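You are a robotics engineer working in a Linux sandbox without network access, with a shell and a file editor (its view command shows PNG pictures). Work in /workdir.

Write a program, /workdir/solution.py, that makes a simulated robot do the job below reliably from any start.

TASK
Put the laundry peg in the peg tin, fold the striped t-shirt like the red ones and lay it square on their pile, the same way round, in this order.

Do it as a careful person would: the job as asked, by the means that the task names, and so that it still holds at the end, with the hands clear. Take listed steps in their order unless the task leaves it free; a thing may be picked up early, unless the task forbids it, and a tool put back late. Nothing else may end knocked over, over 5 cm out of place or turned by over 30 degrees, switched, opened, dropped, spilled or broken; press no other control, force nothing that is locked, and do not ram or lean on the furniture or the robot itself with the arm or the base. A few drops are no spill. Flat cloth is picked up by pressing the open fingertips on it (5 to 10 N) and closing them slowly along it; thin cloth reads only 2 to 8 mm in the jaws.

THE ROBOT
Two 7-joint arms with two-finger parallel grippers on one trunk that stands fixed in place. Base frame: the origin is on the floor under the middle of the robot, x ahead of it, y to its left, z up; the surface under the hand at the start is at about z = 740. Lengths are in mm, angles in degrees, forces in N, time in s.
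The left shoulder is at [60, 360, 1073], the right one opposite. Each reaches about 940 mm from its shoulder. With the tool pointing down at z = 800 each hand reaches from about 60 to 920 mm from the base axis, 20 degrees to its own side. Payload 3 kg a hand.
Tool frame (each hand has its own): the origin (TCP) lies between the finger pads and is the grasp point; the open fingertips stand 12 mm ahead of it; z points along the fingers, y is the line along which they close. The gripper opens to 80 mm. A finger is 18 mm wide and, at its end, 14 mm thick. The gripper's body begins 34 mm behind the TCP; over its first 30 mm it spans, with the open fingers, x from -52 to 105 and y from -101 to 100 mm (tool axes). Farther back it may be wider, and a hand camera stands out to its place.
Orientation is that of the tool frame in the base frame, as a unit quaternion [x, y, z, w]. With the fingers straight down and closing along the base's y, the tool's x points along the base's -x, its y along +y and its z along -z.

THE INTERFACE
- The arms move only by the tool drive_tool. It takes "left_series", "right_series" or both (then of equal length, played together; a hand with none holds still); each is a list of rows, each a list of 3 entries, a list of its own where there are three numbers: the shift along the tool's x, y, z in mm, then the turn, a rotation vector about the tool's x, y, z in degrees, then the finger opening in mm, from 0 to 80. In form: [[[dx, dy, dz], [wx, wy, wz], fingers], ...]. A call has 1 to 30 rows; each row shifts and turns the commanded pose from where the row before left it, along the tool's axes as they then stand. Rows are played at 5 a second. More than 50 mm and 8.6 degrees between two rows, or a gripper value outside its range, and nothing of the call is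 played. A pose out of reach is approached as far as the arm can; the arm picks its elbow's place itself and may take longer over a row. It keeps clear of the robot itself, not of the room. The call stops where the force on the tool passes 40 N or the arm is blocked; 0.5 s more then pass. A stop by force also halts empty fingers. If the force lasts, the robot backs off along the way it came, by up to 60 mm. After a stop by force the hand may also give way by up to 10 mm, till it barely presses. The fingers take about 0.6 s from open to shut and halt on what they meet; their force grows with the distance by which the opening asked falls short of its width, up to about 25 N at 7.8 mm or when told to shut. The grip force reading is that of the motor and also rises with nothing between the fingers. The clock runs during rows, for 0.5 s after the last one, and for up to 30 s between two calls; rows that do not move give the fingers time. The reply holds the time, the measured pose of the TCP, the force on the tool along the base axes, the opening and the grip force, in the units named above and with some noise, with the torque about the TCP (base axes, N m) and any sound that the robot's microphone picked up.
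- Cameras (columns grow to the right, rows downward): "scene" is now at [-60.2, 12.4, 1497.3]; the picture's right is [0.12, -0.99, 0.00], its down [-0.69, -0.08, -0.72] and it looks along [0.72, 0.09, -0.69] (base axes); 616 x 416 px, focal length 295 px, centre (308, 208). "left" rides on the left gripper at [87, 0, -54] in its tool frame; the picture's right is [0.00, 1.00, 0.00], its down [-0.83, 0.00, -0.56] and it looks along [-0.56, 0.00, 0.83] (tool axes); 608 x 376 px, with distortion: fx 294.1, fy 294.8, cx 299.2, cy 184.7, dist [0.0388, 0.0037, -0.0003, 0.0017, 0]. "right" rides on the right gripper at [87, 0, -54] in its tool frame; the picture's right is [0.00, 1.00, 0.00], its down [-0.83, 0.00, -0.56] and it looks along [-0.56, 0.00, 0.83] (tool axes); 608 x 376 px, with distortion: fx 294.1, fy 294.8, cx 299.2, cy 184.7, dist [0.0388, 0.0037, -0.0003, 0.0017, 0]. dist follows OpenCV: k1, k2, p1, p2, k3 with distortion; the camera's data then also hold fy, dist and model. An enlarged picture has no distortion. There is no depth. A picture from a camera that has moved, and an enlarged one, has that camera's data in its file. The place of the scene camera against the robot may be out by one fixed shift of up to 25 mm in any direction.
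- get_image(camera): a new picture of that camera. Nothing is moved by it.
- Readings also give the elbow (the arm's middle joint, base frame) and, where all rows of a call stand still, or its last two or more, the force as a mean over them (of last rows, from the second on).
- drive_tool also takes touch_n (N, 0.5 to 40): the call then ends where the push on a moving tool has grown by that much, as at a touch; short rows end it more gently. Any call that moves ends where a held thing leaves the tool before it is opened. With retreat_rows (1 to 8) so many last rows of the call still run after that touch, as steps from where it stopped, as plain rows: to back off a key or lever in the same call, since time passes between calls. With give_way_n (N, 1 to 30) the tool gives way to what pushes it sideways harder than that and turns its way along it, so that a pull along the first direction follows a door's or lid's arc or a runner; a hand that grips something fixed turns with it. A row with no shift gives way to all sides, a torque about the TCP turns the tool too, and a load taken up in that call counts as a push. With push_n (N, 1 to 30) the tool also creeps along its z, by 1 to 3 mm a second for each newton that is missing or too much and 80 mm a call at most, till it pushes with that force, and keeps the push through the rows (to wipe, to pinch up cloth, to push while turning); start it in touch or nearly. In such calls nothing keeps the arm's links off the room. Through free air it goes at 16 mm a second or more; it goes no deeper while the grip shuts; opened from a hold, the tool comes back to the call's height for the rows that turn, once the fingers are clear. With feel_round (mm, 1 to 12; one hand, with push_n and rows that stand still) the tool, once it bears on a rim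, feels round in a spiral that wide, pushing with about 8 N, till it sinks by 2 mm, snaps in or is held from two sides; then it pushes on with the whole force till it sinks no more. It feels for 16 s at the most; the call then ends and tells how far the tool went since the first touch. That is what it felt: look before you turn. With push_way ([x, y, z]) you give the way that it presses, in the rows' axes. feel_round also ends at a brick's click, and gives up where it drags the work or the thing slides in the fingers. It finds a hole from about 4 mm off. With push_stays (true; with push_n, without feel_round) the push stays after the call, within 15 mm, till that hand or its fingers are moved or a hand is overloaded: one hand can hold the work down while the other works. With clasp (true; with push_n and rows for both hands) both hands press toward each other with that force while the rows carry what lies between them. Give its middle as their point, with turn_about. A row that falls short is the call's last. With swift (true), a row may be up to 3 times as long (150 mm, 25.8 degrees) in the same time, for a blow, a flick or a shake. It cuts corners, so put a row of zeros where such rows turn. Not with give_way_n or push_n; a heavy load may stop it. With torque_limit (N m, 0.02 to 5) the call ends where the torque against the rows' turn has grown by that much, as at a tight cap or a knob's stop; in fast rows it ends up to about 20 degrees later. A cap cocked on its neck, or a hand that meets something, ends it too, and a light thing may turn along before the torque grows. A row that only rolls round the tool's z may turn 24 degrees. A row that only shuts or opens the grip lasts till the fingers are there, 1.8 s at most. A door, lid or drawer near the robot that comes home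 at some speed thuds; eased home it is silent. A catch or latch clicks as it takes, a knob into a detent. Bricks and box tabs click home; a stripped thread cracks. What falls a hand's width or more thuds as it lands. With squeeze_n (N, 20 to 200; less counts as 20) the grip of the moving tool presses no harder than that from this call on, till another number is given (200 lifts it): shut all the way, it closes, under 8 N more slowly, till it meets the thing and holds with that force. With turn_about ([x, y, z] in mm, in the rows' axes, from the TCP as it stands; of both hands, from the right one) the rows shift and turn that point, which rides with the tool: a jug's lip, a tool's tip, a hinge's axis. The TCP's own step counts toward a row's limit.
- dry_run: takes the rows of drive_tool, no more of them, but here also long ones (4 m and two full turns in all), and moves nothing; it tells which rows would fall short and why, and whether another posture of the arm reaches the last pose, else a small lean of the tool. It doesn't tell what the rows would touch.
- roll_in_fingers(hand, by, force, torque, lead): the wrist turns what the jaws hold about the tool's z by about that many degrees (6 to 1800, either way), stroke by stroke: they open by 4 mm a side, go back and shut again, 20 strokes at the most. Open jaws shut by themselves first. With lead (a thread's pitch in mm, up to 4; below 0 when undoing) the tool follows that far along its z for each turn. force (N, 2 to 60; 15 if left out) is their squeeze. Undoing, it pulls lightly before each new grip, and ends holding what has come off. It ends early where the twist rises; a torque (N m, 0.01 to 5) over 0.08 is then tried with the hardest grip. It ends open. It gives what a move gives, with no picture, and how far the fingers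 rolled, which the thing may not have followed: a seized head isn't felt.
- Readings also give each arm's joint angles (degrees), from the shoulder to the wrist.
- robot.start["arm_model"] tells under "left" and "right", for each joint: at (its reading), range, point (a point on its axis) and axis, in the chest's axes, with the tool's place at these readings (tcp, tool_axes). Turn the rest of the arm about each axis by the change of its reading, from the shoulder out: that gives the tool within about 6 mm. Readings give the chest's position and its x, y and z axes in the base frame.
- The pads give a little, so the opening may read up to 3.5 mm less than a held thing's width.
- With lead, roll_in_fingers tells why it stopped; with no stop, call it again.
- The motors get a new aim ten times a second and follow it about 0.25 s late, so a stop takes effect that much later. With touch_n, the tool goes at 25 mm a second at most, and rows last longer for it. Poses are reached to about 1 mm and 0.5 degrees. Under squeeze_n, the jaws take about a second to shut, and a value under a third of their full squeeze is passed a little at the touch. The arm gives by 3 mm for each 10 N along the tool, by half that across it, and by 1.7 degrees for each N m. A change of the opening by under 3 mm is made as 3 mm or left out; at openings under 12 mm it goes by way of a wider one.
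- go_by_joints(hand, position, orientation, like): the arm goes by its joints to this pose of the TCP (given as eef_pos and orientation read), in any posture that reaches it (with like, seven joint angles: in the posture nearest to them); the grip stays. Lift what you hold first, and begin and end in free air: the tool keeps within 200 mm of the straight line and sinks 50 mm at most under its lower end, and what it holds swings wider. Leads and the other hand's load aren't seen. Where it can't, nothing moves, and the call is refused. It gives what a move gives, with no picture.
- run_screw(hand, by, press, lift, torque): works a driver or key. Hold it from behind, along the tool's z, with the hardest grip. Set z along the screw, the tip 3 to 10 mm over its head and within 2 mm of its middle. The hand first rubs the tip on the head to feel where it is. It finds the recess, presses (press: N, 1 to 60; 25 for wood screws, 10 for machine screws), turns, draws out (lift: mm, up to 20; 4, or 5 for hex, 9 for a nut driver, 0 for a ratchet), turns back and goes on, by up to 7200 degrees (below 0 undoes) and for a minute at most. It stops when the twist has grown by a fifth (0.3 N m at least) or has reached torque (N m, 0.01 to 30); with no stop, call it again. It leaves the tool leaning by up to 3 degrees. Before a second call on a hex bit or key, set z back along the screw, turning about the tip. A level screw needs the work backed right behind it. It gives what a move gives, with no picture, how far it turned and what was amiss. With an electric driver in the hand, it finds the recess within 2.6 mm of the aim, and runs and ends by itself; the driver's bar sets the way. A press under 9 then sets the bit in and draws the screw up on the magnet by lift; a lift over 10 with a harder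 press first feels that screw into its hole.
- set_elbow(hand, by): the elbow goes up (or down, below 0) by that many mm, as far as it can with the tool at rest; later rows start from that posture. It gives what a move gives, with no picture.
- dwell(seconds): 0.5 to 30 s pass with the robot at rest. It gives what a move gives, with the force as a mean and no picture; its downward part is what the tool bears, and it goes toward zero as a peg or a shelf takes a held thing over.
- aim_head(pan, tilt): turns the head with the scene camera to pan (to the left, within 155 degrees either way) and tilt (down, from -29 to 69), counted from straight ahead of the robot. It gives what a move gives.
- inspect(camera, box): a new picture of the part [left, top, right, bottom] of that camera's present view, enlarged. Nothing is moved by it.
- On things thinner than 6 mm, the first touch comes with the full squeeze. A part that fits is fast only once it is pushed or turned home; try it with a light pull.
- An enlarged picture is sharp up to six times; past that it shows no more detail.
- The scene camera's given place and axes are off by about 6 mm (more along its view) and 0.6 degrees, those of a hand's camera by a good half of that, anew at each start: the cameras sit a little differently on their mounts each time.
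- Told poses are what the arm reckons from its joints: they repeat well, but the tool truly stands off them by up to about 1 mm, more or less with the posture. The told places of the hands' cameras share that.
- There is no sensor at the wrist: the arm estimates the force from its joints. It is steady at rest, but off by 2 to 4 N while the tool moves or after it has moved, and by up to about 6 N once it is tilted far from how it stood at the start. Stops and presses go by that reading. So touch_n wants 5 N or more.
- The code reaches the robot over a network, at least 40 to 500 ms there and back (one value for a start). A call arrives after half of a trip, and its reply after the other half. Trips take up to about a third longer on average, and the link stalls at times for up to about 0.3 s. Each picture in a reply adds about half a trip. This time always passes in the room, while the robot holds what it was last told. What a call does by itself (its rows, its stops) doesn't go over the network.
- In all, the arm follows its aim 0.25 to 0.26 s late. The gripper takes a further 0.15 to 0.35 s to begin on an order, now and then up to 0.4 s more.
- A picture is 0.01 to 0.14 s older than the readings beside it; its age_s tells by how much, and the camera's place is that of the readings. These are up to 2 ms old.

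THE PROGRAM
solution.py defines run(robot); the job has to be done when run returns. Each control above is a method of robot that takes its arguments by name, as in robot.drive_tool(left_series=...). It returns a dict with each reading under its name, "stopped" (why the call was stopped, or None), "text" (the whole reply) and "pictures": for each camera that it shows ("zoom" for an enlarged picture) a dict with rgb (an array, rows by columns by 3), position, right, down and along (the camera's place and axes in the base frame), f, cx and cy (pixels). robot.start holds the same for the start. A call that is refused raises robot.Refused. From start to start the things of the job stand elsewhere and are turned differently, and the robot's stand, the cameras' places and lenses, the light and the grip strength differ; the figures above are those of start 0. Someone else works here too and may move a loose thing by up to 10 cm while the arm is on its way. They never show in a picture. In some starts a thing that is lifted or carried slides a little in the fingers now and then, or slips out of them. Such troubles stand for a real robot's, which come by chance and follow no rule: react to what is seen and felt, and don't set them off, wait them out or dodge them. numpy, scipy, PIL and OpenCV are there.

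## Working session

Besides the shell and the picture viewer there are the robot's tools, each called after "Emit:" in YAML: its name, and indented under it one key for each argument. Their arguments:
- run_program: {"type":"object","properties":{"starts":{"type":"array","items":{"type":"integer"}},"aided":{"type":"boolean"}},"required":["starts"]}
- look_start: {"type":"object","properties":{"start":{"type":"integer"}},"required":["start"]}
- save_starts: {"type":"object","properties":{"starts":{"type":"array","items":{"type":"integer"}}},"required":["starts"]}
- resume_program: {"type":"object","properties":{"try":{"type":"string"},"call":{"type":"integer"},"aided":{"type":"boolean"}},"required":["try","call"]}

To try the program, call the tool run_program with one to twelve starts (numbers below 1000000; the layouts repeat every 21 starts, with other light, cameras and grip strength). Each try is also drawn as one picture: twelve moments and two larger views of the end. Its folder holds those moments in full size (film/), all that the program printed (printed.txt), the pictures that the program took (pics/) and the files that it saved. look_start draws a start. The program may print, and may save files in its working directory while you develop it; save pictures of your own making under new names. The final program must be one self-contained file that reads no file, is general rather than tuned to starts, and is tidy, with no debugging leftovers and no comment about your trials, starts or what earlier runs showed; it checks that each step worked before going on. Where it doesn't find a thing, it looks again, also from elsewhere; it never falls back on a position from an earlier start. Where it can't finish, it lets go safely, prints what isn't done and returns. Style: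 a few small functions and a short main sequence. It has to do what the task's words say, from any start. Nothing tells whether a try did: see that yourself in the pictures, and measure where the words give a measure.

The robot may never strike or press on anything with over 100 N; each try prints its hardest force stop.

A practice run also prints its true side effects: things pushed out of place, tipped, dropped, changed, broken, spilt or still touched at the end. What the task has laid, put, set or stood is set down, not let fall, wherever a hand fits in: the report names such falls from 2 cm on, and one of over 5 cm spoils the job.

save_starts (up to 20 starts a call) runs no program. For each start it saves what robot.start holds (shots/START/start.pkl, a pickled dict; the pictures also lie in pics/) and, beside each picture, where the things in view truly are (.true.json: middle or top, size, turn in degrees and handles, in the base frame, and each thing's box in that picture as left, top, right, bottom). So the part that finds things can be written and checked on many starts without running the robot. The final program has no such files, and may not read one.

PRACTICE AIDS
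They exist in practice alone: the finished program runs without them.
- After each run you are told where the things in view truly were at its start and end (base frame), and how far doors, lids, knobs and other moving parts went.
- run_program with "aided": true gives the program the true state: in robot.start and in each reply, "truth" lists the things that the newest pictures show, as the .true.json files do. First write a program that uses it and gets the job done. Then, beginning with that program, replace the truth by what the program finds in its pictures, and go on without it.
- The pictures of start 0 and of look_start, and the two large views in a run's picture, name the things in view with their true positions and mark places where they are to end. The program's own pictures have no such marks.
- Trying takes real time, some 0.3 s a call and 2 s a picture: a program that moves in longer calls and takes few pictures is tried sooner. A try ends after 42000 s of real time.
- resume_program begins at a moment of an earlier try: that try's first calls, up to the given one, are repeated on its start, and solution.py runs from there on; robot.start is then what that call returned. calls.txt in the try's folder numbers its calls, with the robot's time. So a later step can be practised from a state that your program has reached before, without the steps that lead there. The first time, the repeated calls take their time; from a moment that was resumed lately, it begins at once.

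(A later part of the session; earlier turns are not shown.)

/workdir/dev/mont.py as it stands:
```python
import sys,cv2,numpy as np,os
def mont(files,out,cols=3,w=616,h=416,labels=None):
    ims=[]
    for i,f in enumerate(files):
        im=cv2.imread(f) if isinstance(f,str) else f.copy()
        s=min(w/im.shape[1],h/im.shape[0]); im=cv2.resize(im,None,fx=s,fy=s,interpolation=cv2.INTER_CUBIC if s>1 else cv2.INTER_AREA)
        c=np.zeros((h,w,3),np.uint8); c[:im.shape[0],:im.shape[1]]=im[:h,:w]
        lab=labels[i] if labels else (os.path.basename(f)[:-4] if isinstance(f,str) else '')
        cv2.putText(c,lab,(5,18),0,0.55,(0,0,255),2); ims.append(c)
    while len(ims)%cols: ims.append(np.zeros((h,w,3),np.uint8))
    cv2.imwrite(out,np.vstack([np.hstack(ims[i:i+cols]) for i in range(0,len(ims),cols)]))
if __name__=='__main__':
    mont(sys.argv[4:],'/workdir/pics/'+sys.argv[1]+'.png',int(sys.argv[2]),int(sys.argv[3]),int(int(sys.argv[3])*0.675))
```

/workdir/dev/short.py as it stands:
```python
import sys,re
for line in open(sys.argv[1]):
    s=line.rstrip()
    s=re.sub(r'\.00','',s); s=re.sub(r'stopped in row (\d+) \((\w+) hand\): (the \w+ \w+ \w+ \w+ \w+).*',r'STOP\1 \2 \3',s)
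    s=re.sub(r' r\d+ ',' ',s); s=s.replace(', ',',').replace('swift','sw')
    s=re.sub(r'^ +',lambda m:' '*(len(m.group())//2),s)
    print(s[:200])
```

```bash
cd /workdir && python3 dev/mont.py m1 4 400 $(ls runs/009_start0/v{18,19,20,21,22,23,24,25,26}*.png runs/009_start0/peek*.png) runs/009_start0/film/11*.png; python3 dev/short.py runs/009_start0/log.txt | sed -n '/> hold_by_hem/,$p' | grep -v "sw [LR]\[4[67]" | uniq | cut -c1-170 | head -90
```

```text
> hold_by_hem . . 375
 > lay_away . . 375 359.01
  #74 t155.2 L[858,207,825] F[1,0,0] w3.4 g25 R[859,-150,825] F[2,0,0] w2.2 g24
 < lay_away 860
 #75 t157.5 L[859,208,894] F[-1,0,1] w31.5 g0 R[860,-151,895] F[2,0,0] w30.2 g0
 #76 t159.9 sw L[637,30,1071] F[0,-1,-1] w79.9 g0 R[470,-420,1020] F[0,2,0] w79.9 g0
  truth (764,-3,747) ((545,-116,742),(567,175,749),(831,197,744),(890,-176,741)) neck (819,-63,746) open 0.70 top 798
  view v19_hold_by_hem
 #78 t162.9 sw L[586,161,762] F[2,0,0] w29.7 g0 R[566,-117,762] F[-1,1,1] w30.1 g0
 #79 t165.3 push_n L[586,160,755] F[1,-1,6] w2.3 g25 R[567,-116,756] F[-2,-1,7] w2.9 g25
 #80 t168.4 L[670,171,1212] F[0,1,1] w2.2 g25 R[670,-111,1213] F[0,2,0] w2.9 g25
 > see_hanging . .
   truth (676,23,997) ((667,-109,1188),(660,183,1195),(659,199,862),(695,-165,865)) neck (675,-1,807) open 0.14 top 1209
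   view v20_see_hanging
 < see_hanging (.,[..],0.81)
 < shows_heart True
< hold_by_hem True
> lay_in_half . . True
 #82 t174.8 L[739,171,766] F[2,0,4] w2.3 g25 R[739,-111,766] F[-1,0,2] w2.9 g25
 #83 t176.7 L[740,171,837] F[0,0,2] w30.2 g0 R[739,-112,837] F[0,3,2] w30.8 g0
< lay_in_half Lie([334.6,29.6],0.0)
> fold_sides . . Lie([334.6,29.6],0.0)
 #84 t179.0 sw L[639,30,1121] F[-1,0,-1] w79.9 g0 R[470,-421,1019] F[1,2,0] w79.9 g0
  truth (685,24,748) ((728,-104,766),(717,178,765),(684,201,742),(689,-150,741)) neck (808,11,742) open 0.48 top 773
  view v21_fold_sides
 > fold_in . right Lie([334.6,29.6],0.0) [171.6,353.9] 88
  #87 t184.1 sw R[689,-142,761] F[-1,1,2] w28.3 g0
  #88 t186.6 push_n R[689,-131,758] F[0,1,7] w2.9 g18
  #89 t188.9 R[689,10,766] F[1,1,0] w2.9 g18
  #90 t190.6 R[688,10,833] F[1,0,0] w31.0 g0
 > fold_in . left Lie([334.6,29.6],0.0) [-152.4,332.5] -88
  #92 t195.3 sw L[667,181,763] F[-1,0,0] w27.5 g0
  #93 t197.8 push_n L[668,171,756] F[0,-1,6] w6.5 g3
  #94 t199.9 L[666,67,767] F[0,1,2] w6.5 g4
  #95 t201.7 L[666,68,835] F[2,-1,1] w34.4 g0
 #96 t203.5 sw L[639,29,1121] F[0,-1,0] w79.9 g0 R[469,-420,1020] F[1,1,0] w79.9 g0
  truth (684,30,755) ((743,-36,750),(744,83,757),(690,147,761),(687,-22,757)) neck (807,13,742) open 0.32 top 793
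  view v22_fold_sides
 > fold_in . left Lie([334.6,29.6],0.0) [-102.8,413.4] -88
  #99 t207.3 sw L[748,132,763] F[0,0,0] w27.7 g0
  #100 t209.7 push_n L[749,120,759] F[0,-2,7] w5.6 g10
  #101 t211.3 L[747,118,765] F[2,1,0] w4.5 g25
  #102 t213.2 L[747,118,834] F[1,-1,0] w32.6 g0
 #103 t215.1 sw L[638,30,1120] F[-1,0,-1] w79.6 g0 R[470,-420,1020] F[0,1,2] w79.9 g0
  truth (685,29,754) ((743,-37,750),(744,82,753),(707,146,770),(688,-22,757)) neck (808,11,742) open 0.32 top 792
  view v23_fold_sides
 > fold_in . right Lie([334.6,29.6],0.0) [93.9,349.4] 88
  #106 t220.0 sw R[686,-66,764] F[-1,0,3] w28.3 g0
  #107 t222.4 push_n R[687,-57,762] F[0,-1,9] w6.5 g15
  #108 t224.0 R[683,-66,765] F[-1,1,2] w6.1 g14
  #109 t225.7 R[682,-66,834] F[-1,2,3] w34.0 g0
 > fold_in . left Lie([334.6,29.6],0.0) [-97.7,377.9] -88
  #111 t230.0 sw L[712,127,764] F[-1,-1,4] w28.3 g0
  #112 t232.5 push_n L[712,116,763] F[1,-1,5] w4.0 g12
  #113 t234.1 L[712,123,765] F[-1,0,2] w3.4 g26
  #114 t235.8 L[712,123,834] F[0,1,-1] w31.5 g0
 #115 t237.8 sw L[638,29,1120] F[0,0,-1] w79.9 g0 R[469,-420,1020] F[0,-1,0] w79.9 g0
  truth (684,27,753) ((741,-35,750),(751,77,757),(715,137,755),(681,-22,761)) neck (808,8,742) open 0.32 top 791
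  view v24_fold_sides
> lay_on_pile . . 0
 > find_pile . .
   truth (684,27,753) ((741,-35,750),(751,77,757),(715,137,755),(681,-22,761)) neck (808,8,742) open 0.32 top 791
   view v25_find_pile
  < find_box ([753.2,-341.2],222.71,181.57,26.57)
 < find_pile ([753.2,-341.2],222.71,181.57,26.57)
 #119 t243.9 sw L[641,31,1068] F[-1,0,0] w79.9 g0 R[469,-421,1021] F[2,1,0] w79.9 g0
  truth (684,27,753) ((741,-35,750),(751,77,757),(715,137,755),(681,-22,761)) neck (808,8,742) open 0.32 top 791
  view v26_lay_on_pile
 < packet_of ([691.3,24.3],237.53,223.47,1.74)
 #122 t249.1 sw R[588,21,777] F[1,3,1] w56.0 g0
 #123 t252.8 push_n R[589,21,760] F[-1,1,6] w3.1 g25
 #124 t259.5 R[864,-285,1050] F[1,0,-1] w2.9 g25
  truth (872,-287,900) ((867,-271,850),(874,-324,820),(924,-350,783),(853,-197,798)) neck (816,-302,810) open 0.13 top 1047
 #126 t263.1 R[659,-388,809] F[0,2,2] w2.9 g25
TIME UP
```

View /workdir/pics/m1.png

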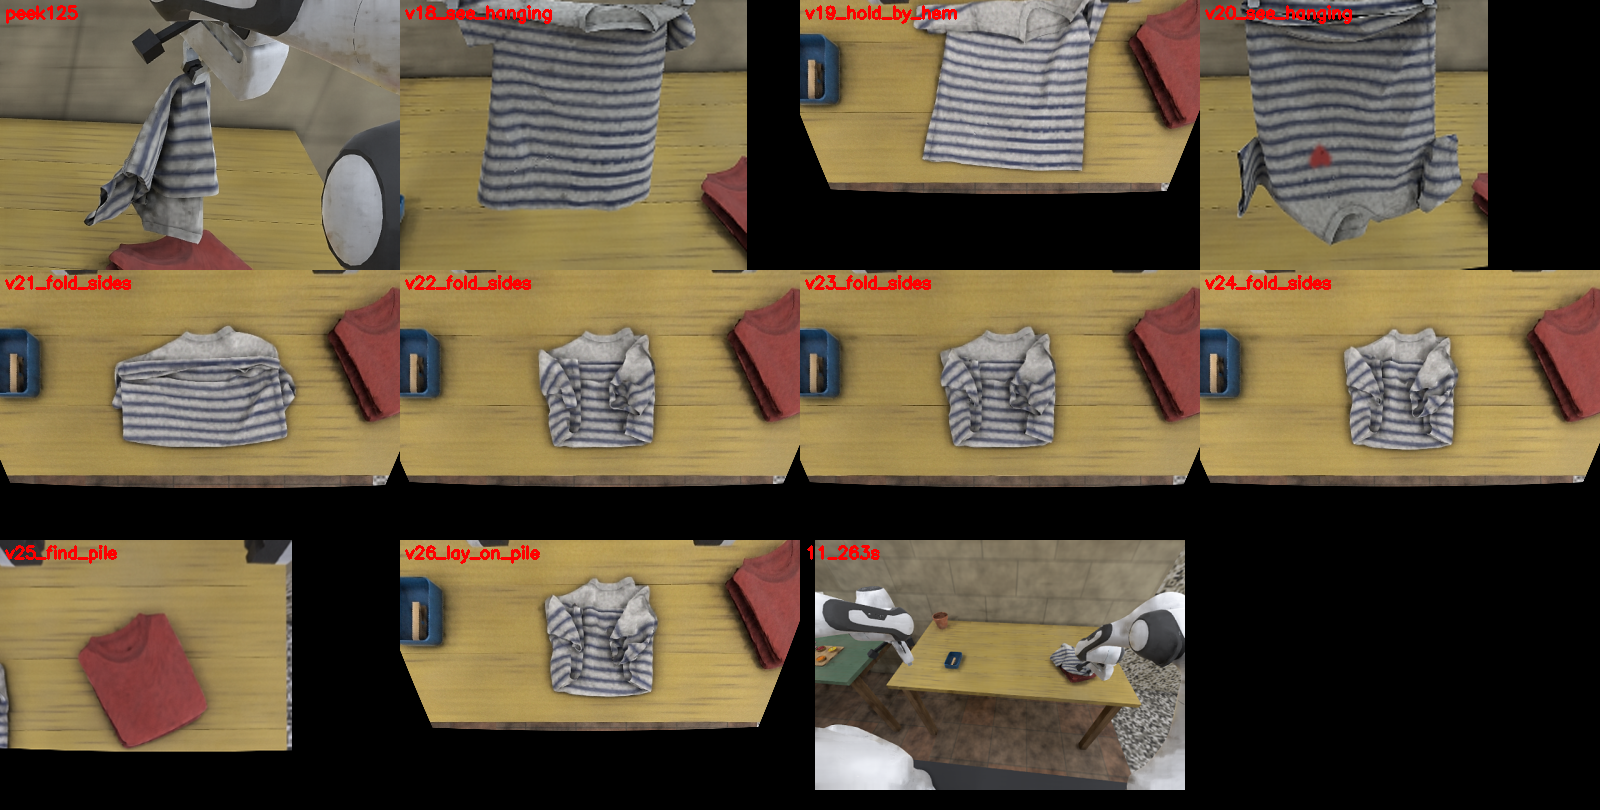

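```bash
cd /workdir && python3 dev/mont.py m1 5 320 runs/009_start3/v{14,15,16,17,21}_*.png runs/009_start0/v{11,12,13,14,16}_*.png runs/009_start2/v{15,16,21,22,26}_*.png runs/009_start1/v{17,18,19,20,24}_*.png runs/009_start15/v{18,19,22,23,24}_*.png
```

```text
(no output)
```

View /workdir/pics/m1.png

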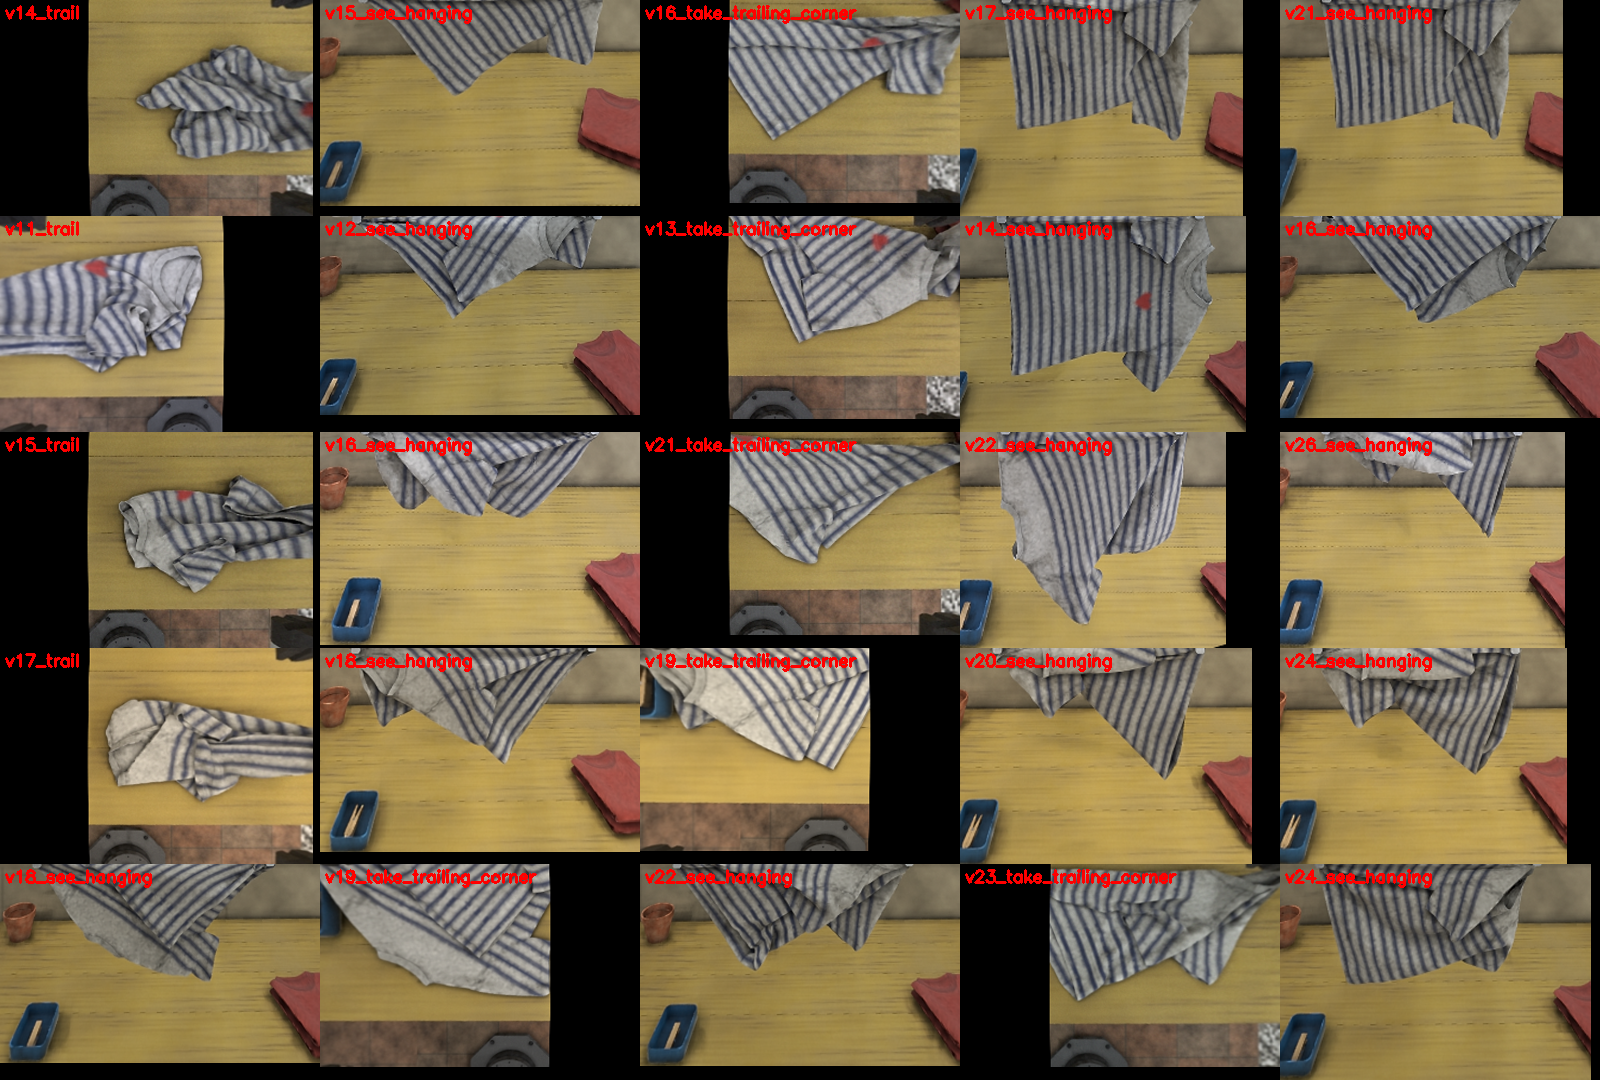

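```bash
cd /workdir; ls; ls dev src src_A; wc -l src/*.py src_A/*.py; nproc; cat src/a_head.py src/b_see.py
```

```text
__pycache__
dev
pics
runs
shots
solution.py
src
src_A
start0
dev:
base.py
build.sh
e1.py
e2.py
e3.py
fake.py
mont.py
names.py
short.py
story.py
t_fit.py
t_hang.py
t_pile.py
t_scene.py
wrap.py
x.py

src:
a_head.py
b_see.py
c_move.py
d_job.py

src_A:
a_head.py
b_see.py
c_move.py
d_job.py
   41 src/a_head.py
  233 src/b_see.py
  144 src/c_move.py
  420 src/d_job.py
   41 src_A/a_head.py
  233 src_A/b_see.py
  144 src_A/c_move.py
  464 src_A/d_job.py
 1720 total
2
"""Put the peg in the tin, then fold the striped t-shirt and lay it on the pile of red ones.

Lengths are in mm and angles in degrees, in the robot's base frame. Places on the shirt are
given as (u, v): u across from its centre line, v from the hem toward the collar.
"""
from collections import namedtuple

import cv2
import numpy as np
from scipy.spatial.transform import Rotation

TABLE = 740.0                      # height of the table top
TIPS = 12.0                        # the fingertips stand this far ahead of the TCP
SIDE = {'left': 1, 'right': -1}
OTHER = {'left': 'right', 'right': 'left'}
CAMERA = np.array([87.0, 0.0, -54.0])
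HALF_OUTLINE = [(0, 0), (160, 0), (158, 258), (203, 250), (247, 328), (147, 397), (55, 440), (0, 428)]
OUTLINE = np.array(HALF_OUTLINE + [(-u, v) for u, v in HALF_OUTLINE[-2:0:-1]], float)
YOKE = 325.0                       # the shirt is plain from here to the collar


class Trouble(Exception):
    """A step did not work."""


def unit(v):
    return np.asarray(v, float) / (np.linalg.norm(v) + 1e-9)


def heading(v):
    return np.degrees(np.arctan2(v[1], v[0]))


def way(angle):
    return np.array([np.cos(np.radians(angle)), np.sin(np.radians(angle))])


def wrap(angle, period=360):
    return (angle + period / 2) % period - period / 2


# ---------------------------------------------------------------- seeing

def project(picture, points):
    d = np.asarray(points, float) - picture['position']
    depth = np.maximum(d @ picture['along'], 1.0)
    x, y = d @ picture['right'] / depth, d @ picture['down'] / depth
    if 'dist' in picture:
        k1, k2, p1, p2, _ = picture['dist']
        r2 = x * x + y * y
        gain = 1 + k1 * r2 + k2 * r2 * r2
        x, y = (x * gain + 2 * p1 * x * y + p2 * (r2 + 2 * x * x),
                y * gain + p1 * (r2 + 2 * y * y) + 2 * p2 * x * y)
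    return picture['cx'] + picture['f'] * x, picture['cy'] + picture.get('fy', picture['f']) * y


def disc(size):
    return cv2.getStructuringElement(cv2.MORPH_ELLIPSE, (size, size))


def morph(mask, how, size):
    return cv2.morphologyEx(mask.astype(np.uint8), how, disc(size)) > 0


def blur(image, sigma):
    return cv2.GaussianBlur(image.astype(np.float32), (0, 0), sigma)


class View:
    """A picture redrawn on a level plane (or on an upright one, with x as the height), and its colours."""

    def __init__(self, picture, low, high, level, res=2.0, upright=False):
        self.low, self.res, self.level, self.eye = np.array(low, float), res, level, np.array(picture['position'])
        self.x, self.y = np.meshgrid(np.arange(low[0], high[0], res), np.arange(low[1], high[1], res), indexing='ij')
        plane = [self.x, self.y, np.full_like(self.x, level)]
        col, row = project(picture, np.stack(plane[::-1] if upright else plane, -1))
        rows, cols = picture['rgb'].shape[:2]
        self.seen = (col > 1) & (col < cols - 2) & (row > 1) & (row < rows - 2)
        if 'dist' in picture:
            self.seen &= (row < 258) | (np.abs(col - 300) < 70)       # the open fingers hide the rest
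        self.rgb = cv2.remap(picture['rgb'], col.astype(np.float32), row.astype(np.float32), cv2.INTER_LINEAR)
        bright = np.log(blur(self.rgb, 1.2 / res) + 4)
        red, blue = bright[..., 0] - bright[..., 1], bright[..., 2] - bright[..., 1]
        wood = self.seen & (blue < -0.3) & (red < 0.33)
        if wood.sum() < 200:
            raise Trouble('the table is not in view')
        red, blue = red - np.median(red[wood]), blue - np.median(blue[wood])
        self.light = bright[..., 1]
        self.table = self.seen & (blue < 0.12) & (np.abs(red) < 0.12)
        self.top = self.seen if upright else self.seen & self.hull(morph(self.table, cv2.MORPH_OPEN, self.size(24)))
        self.cloth = self.top & (blue > 0.29) & (red < 0.06) & (red > -0.42)
        self.red = self.top & (blue > 0.2) & (red > 0.3)
        self.blue = self.top & (blue > 0.5) & (red < -0.42)
        self.beige = self.top & (blue > 0.14) & (blue < 0.42) & (red > -0.07) & (red < 0.13)

    def hull(self, mask):
        corners = [cv2.findNonZero(blob.astype(np.uint8)) for blob in self.blobs(mask, 6000)]
        if not corners:
            raise Trouble('the table is not in view')
        return cv2.fillConvexPoly(np.zeros(mask.shape, np.uint8), cv2.convexHull(np.vstack(corners)), 1) > 0

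    def points(self, mask):
        return np.stack([self.x[mask], self.y[mask]], -1)

    def pixels(self, points):
        return (np.asarray(points) - self.low) / self.res

    def at(self, image, points):
        index = np.clip(np.rint(self.pixels(points)).astype(int), 0, np.array(image.shape[:2]) - 1)
        return image[index[..., 0], index[..., 1]]

    def footprint(self, mask, below):
        """What is left of a thick thing's mask without its sides, which reach this far below the view's level."""
        gain = (self.eye[2] - self.level) / (self.eye[2] - self.level + below)
        return mask & self.at(mask, self.eye[:2] + gain * (np.stack([self.x, self.y], -1) - self.eye[:2]))

    def size(self, mm):
        return int(mm / self.res) // 2 * 2 + 1

    def blobs(self, mask, least):
        """The mask's connected parts of at least this area, the largest first, with their holes filled."""
        contours, _ = cv2.findContours(mask.astype(np.uint8), cv2.RETR_EXTERNAL, cv2.CHAIN_APPROX_SIMPLE)
        contours = sorted(contours, key=cv2.contourArea, reverse=True)
        return [cv2.drawContours(np.zeros(mask.shape, np.uint8), [c], -1, 1, -1) > 0
                for c in contours if cv2.contourArea(c) * self.res ** 2 >= least]

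    def shirt(self, allowed=True):
        mask = self.cloth & allowed & ~morph(self.blue, cv2.MORPH_DILATE, self.size(8))
        mask = morph(morph(mask, cv2.MORPH_CLOSE, self.size(6)), cv2.MORPH_OPEN, self.size(10))
        stripes = np.abs(self.stripes(mask)) > 0.5
        found = [b for b in self.blobs(mask, 1500) if (b & stripes).sum() > 0.15 * b.sum()]
        if not found:
            raise Trouble('the striped t-shirt is not in view')
        return found[0]

    def stripes(self, mask):
        """Per pixel a complex number: 0 on plain cloth, else of size 1 at twice the heading across the stripes."""
        inner = morph(mask, cv2.MORPH_ERODE, self.size(10))
        along_x, along_y = np.gradient(blur(self.light, 2 / self.res), self.res)
        twice = inner * (along_x + 1j * along_y) ** 2
        sigma = 9 / self.res
        mean = (blur(twice.real, sigma) + 1j * blur(twice.imag, sigma)) / (blur(inner, sigma) + 0.05)
        return mask * mean / np.maximum(np.abs(mean), 0.0008)


Box = namedtuple('Box', 'centre length width angle')


def box_round(points):
    """The smallest rectangle round the points; angle is the heading of its long side."""
    centre, (a, b), angle = cv2.minAreaRect(points.astype(np.float32))
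    return Box(np.array(centre), max(a, b), min(a, b), wrap(angle if a >= b else angle + 90, 180))


def find_peg(view):
    others = morph(view.cloth & ~view.beige, cv2.MORPH_OPEN, view.size(14)) | view.red | view.blue
    mask = view.beige & ~morph(others, cv2.MORPH_DILATE, view.size(8))
    mask = morph(morph(mask, cv2.MORPH_CLOSE, view.size(7)), cv2.MORPH_OPEN, view.size(7))
    for blob in view.blobs(mask, 400):
        box = box_round(view.points(blob))
        rim = morph(blob, cv2.MORPH_DILATE, view.size(24)) & ~morph(blob, cv2.MORPH_DILATE, view.size(10))
        if 55 < box.length < 115 and box.width < 42 and view.table[rim & view.top].mean() > 0.5:
            return box
    return None


def find_box(view, mask, length, width):
    """The patch of this colour that has about this size."""
    for blob in view.blobs(morph(mask, cv2.MORPH_CLOSE, view.size(8)), 0.5 * length * width):
        box = box_round(view.points(blob))
        if box.length < length + 90 and box.width < width + 90:
            return box
    return None


def find_edge(view):
    """How far ahead the table begins."""
    return float(np.percentile([view.x[column.argmax(), 0] for column in view.top.T if column.any()], 30))


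class Lie:
    """How the flat shirt lies: where its hem's middle is and which way its collar points."""

    def __init__(self, origin, angle):
        self.origin, self.angle = np.array(origin, float), angle
        self.axes = np.array([way(angle - 90), way(angle)])
        self.far = 1.0 if self.axes[0, 0] > 0 else -1.0       # the sign of u on the side away from the robot

    def place(self, own):
        return self.origin + np.asarray(own, float) @ self.axes

    def own(self, points):
        return (np.asarray(points) - self.origin) @ self.axes.T


def along_outline(corners, step=6.0):
    """Points along a chain of corners, and the unit normals there."""
    points, normals = [], []
    for a, b in zip(corners, corners[1:]):
        a, b = np.array(a, float), np.array(b, float)
        for share in np.arange(step / 2, np.linalg.norm(b - a), step):
            points.append(a + share * unit(b - a))
            normals.append(unit([b[1] - a[1], a[0] - b[0]]))
    return np.array(points), np.array(normals)


def rim_of(view, mask):
    """The mask's outline, where it is really seen against something else."""
    hidden = morph(~view.top, cv2.MORPH_DILATE, 5)
    return mask & ~morph(mask, cv2.MORPH_ERODE, 3) & ~hidden


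def distance_to(view, mask):
    return cv2.distanceTransform((~mask).astype(np.uint8), cv2.DIST_L2, 3) * view.res


def fit_shirt(view, mask):
    """Lay the shirt's pattern over what is seen: by outline, run of the stripes and plain yoke."""
    stripes = view.stripes(mask)
    strength = np.abs(stripes)
    near_rim = np.exp(-(distance_to(view, rim_of(view, mask)) / 9) ** 2)
    cell, size = 8.0, 160
    shrink = lambda a: np.fft.rfft2(cv2.resize(a.astype(np.float32), None, fx=view.res / cell, fy=view.res / cell,
                                               interpolation=cv2.INTER_AREA), (size, size))
    seen = [shrink(a) for a in (mask, stripes.real, stripes.imag, mask * (1 - 2 * strength), near_rim)]
    edge_points = along_outline(np.vstack([OUTLINE, OUTLINE[:1]]), cell)[0]
    grid = np.stack(np.meshgrid(*[np.arange(size) - size // 2] * 2, indexing='ij'), -1) * cell
    best = (-np.inf, None)
    for angle in range(0, 360, 5):
        lie = Lie(-220 * way(angle), angle)
        whole, edge = np.zeros((2, size, size), np.float32)
        cv2.fillPoly(whole, [np.rint(lie.place(OUTLINE)[:, ::-1] / cell + size // 2).astype(np.int32)], 1)
        edge[tuple(np.rint(lie.place(edge_points) / cell + size // 2).astype(int).T)] = 1
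        plain = whole * (lie.own(grid)[..., 1] > YOKE)
        whole, plain, edge = (np.fft.rfft2(np.fft.ifftshift(a)).conj() for a in (whole, plain, edge))
        cos, sin = way(2 * angle)
        score = np.fft.irfft2(1.5 * seen[0] * whole + (cos * seen[1] + sin * seen[2]) * (whole - plain)
                              + seen[3] * plain + 5 * seen[4] * edge)
        if score.max() > best[0]:
            middle = view.low + (np.array(np.unravel_index(score.argmax(), score.shape)) + 0.5) * cell
            best = (score.max(), Lie(middle - 220 * way(angle), angle))
    return refine_fit(view.points(rim_of(view, mask)), best[1])


def refine_fit(rim, lie):
    model, normals = along_outline(np.vstack([OUTLINE, OUTLINE[:1]]))
    for spread in (14, 10, 7, 5, 5):
        gaps = lie.own(rim)[None] - model[:, None]
        gaps = gaps[np.arange(len(model)), (gaps ** 2).sum(-1).argmin(1)]
        weight = np.exp(-(gaps ** 2).sum(-1) / (4 * spread ** 2))
        lever = (model[:, 0] * normals[:, 1] - (model[:, 1] - 220) * normals[:, 0]) / 200
        rows = np.column_stack([normals, lever]) * weight[:, None]
        step = np.linalg.solve(rows.T @ rows + 0.5 * np.eye(3), rows.T @ (weight * (gaps * normals).sum(-1)))
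        angle = lie.angle + np.degrees(step[2] / 200)
        lie = Lie(lie.place([step[0], 220 + step[1]]) - 220 * way(angle), angle)
    return lie


def share_seen(view, mask, lie, corners, within=13):
    """How much of this stretch of the far half's outline is where it should be."""
    points = lie.place(along_outline(corners)[0] * [lie.far, 1])
    return np.mean(view.at(distance_to(view, rim_of(view, mask)), points) < within)


def shows_heart(view, mask):
    return any(blob.sum() * view.res ** 2 < 2500 for blob in view.blobs(view.red & mask, 100))


def farthest_tip(points, direction, inset=40):
    """A place to pinch just inside the corner that reaches farthest in this direction."""
    tip = points[np.argmax(points @ direction)]
    return points[np.linalg.norm(points - tip, axis=1) < inset].mean(0)
```

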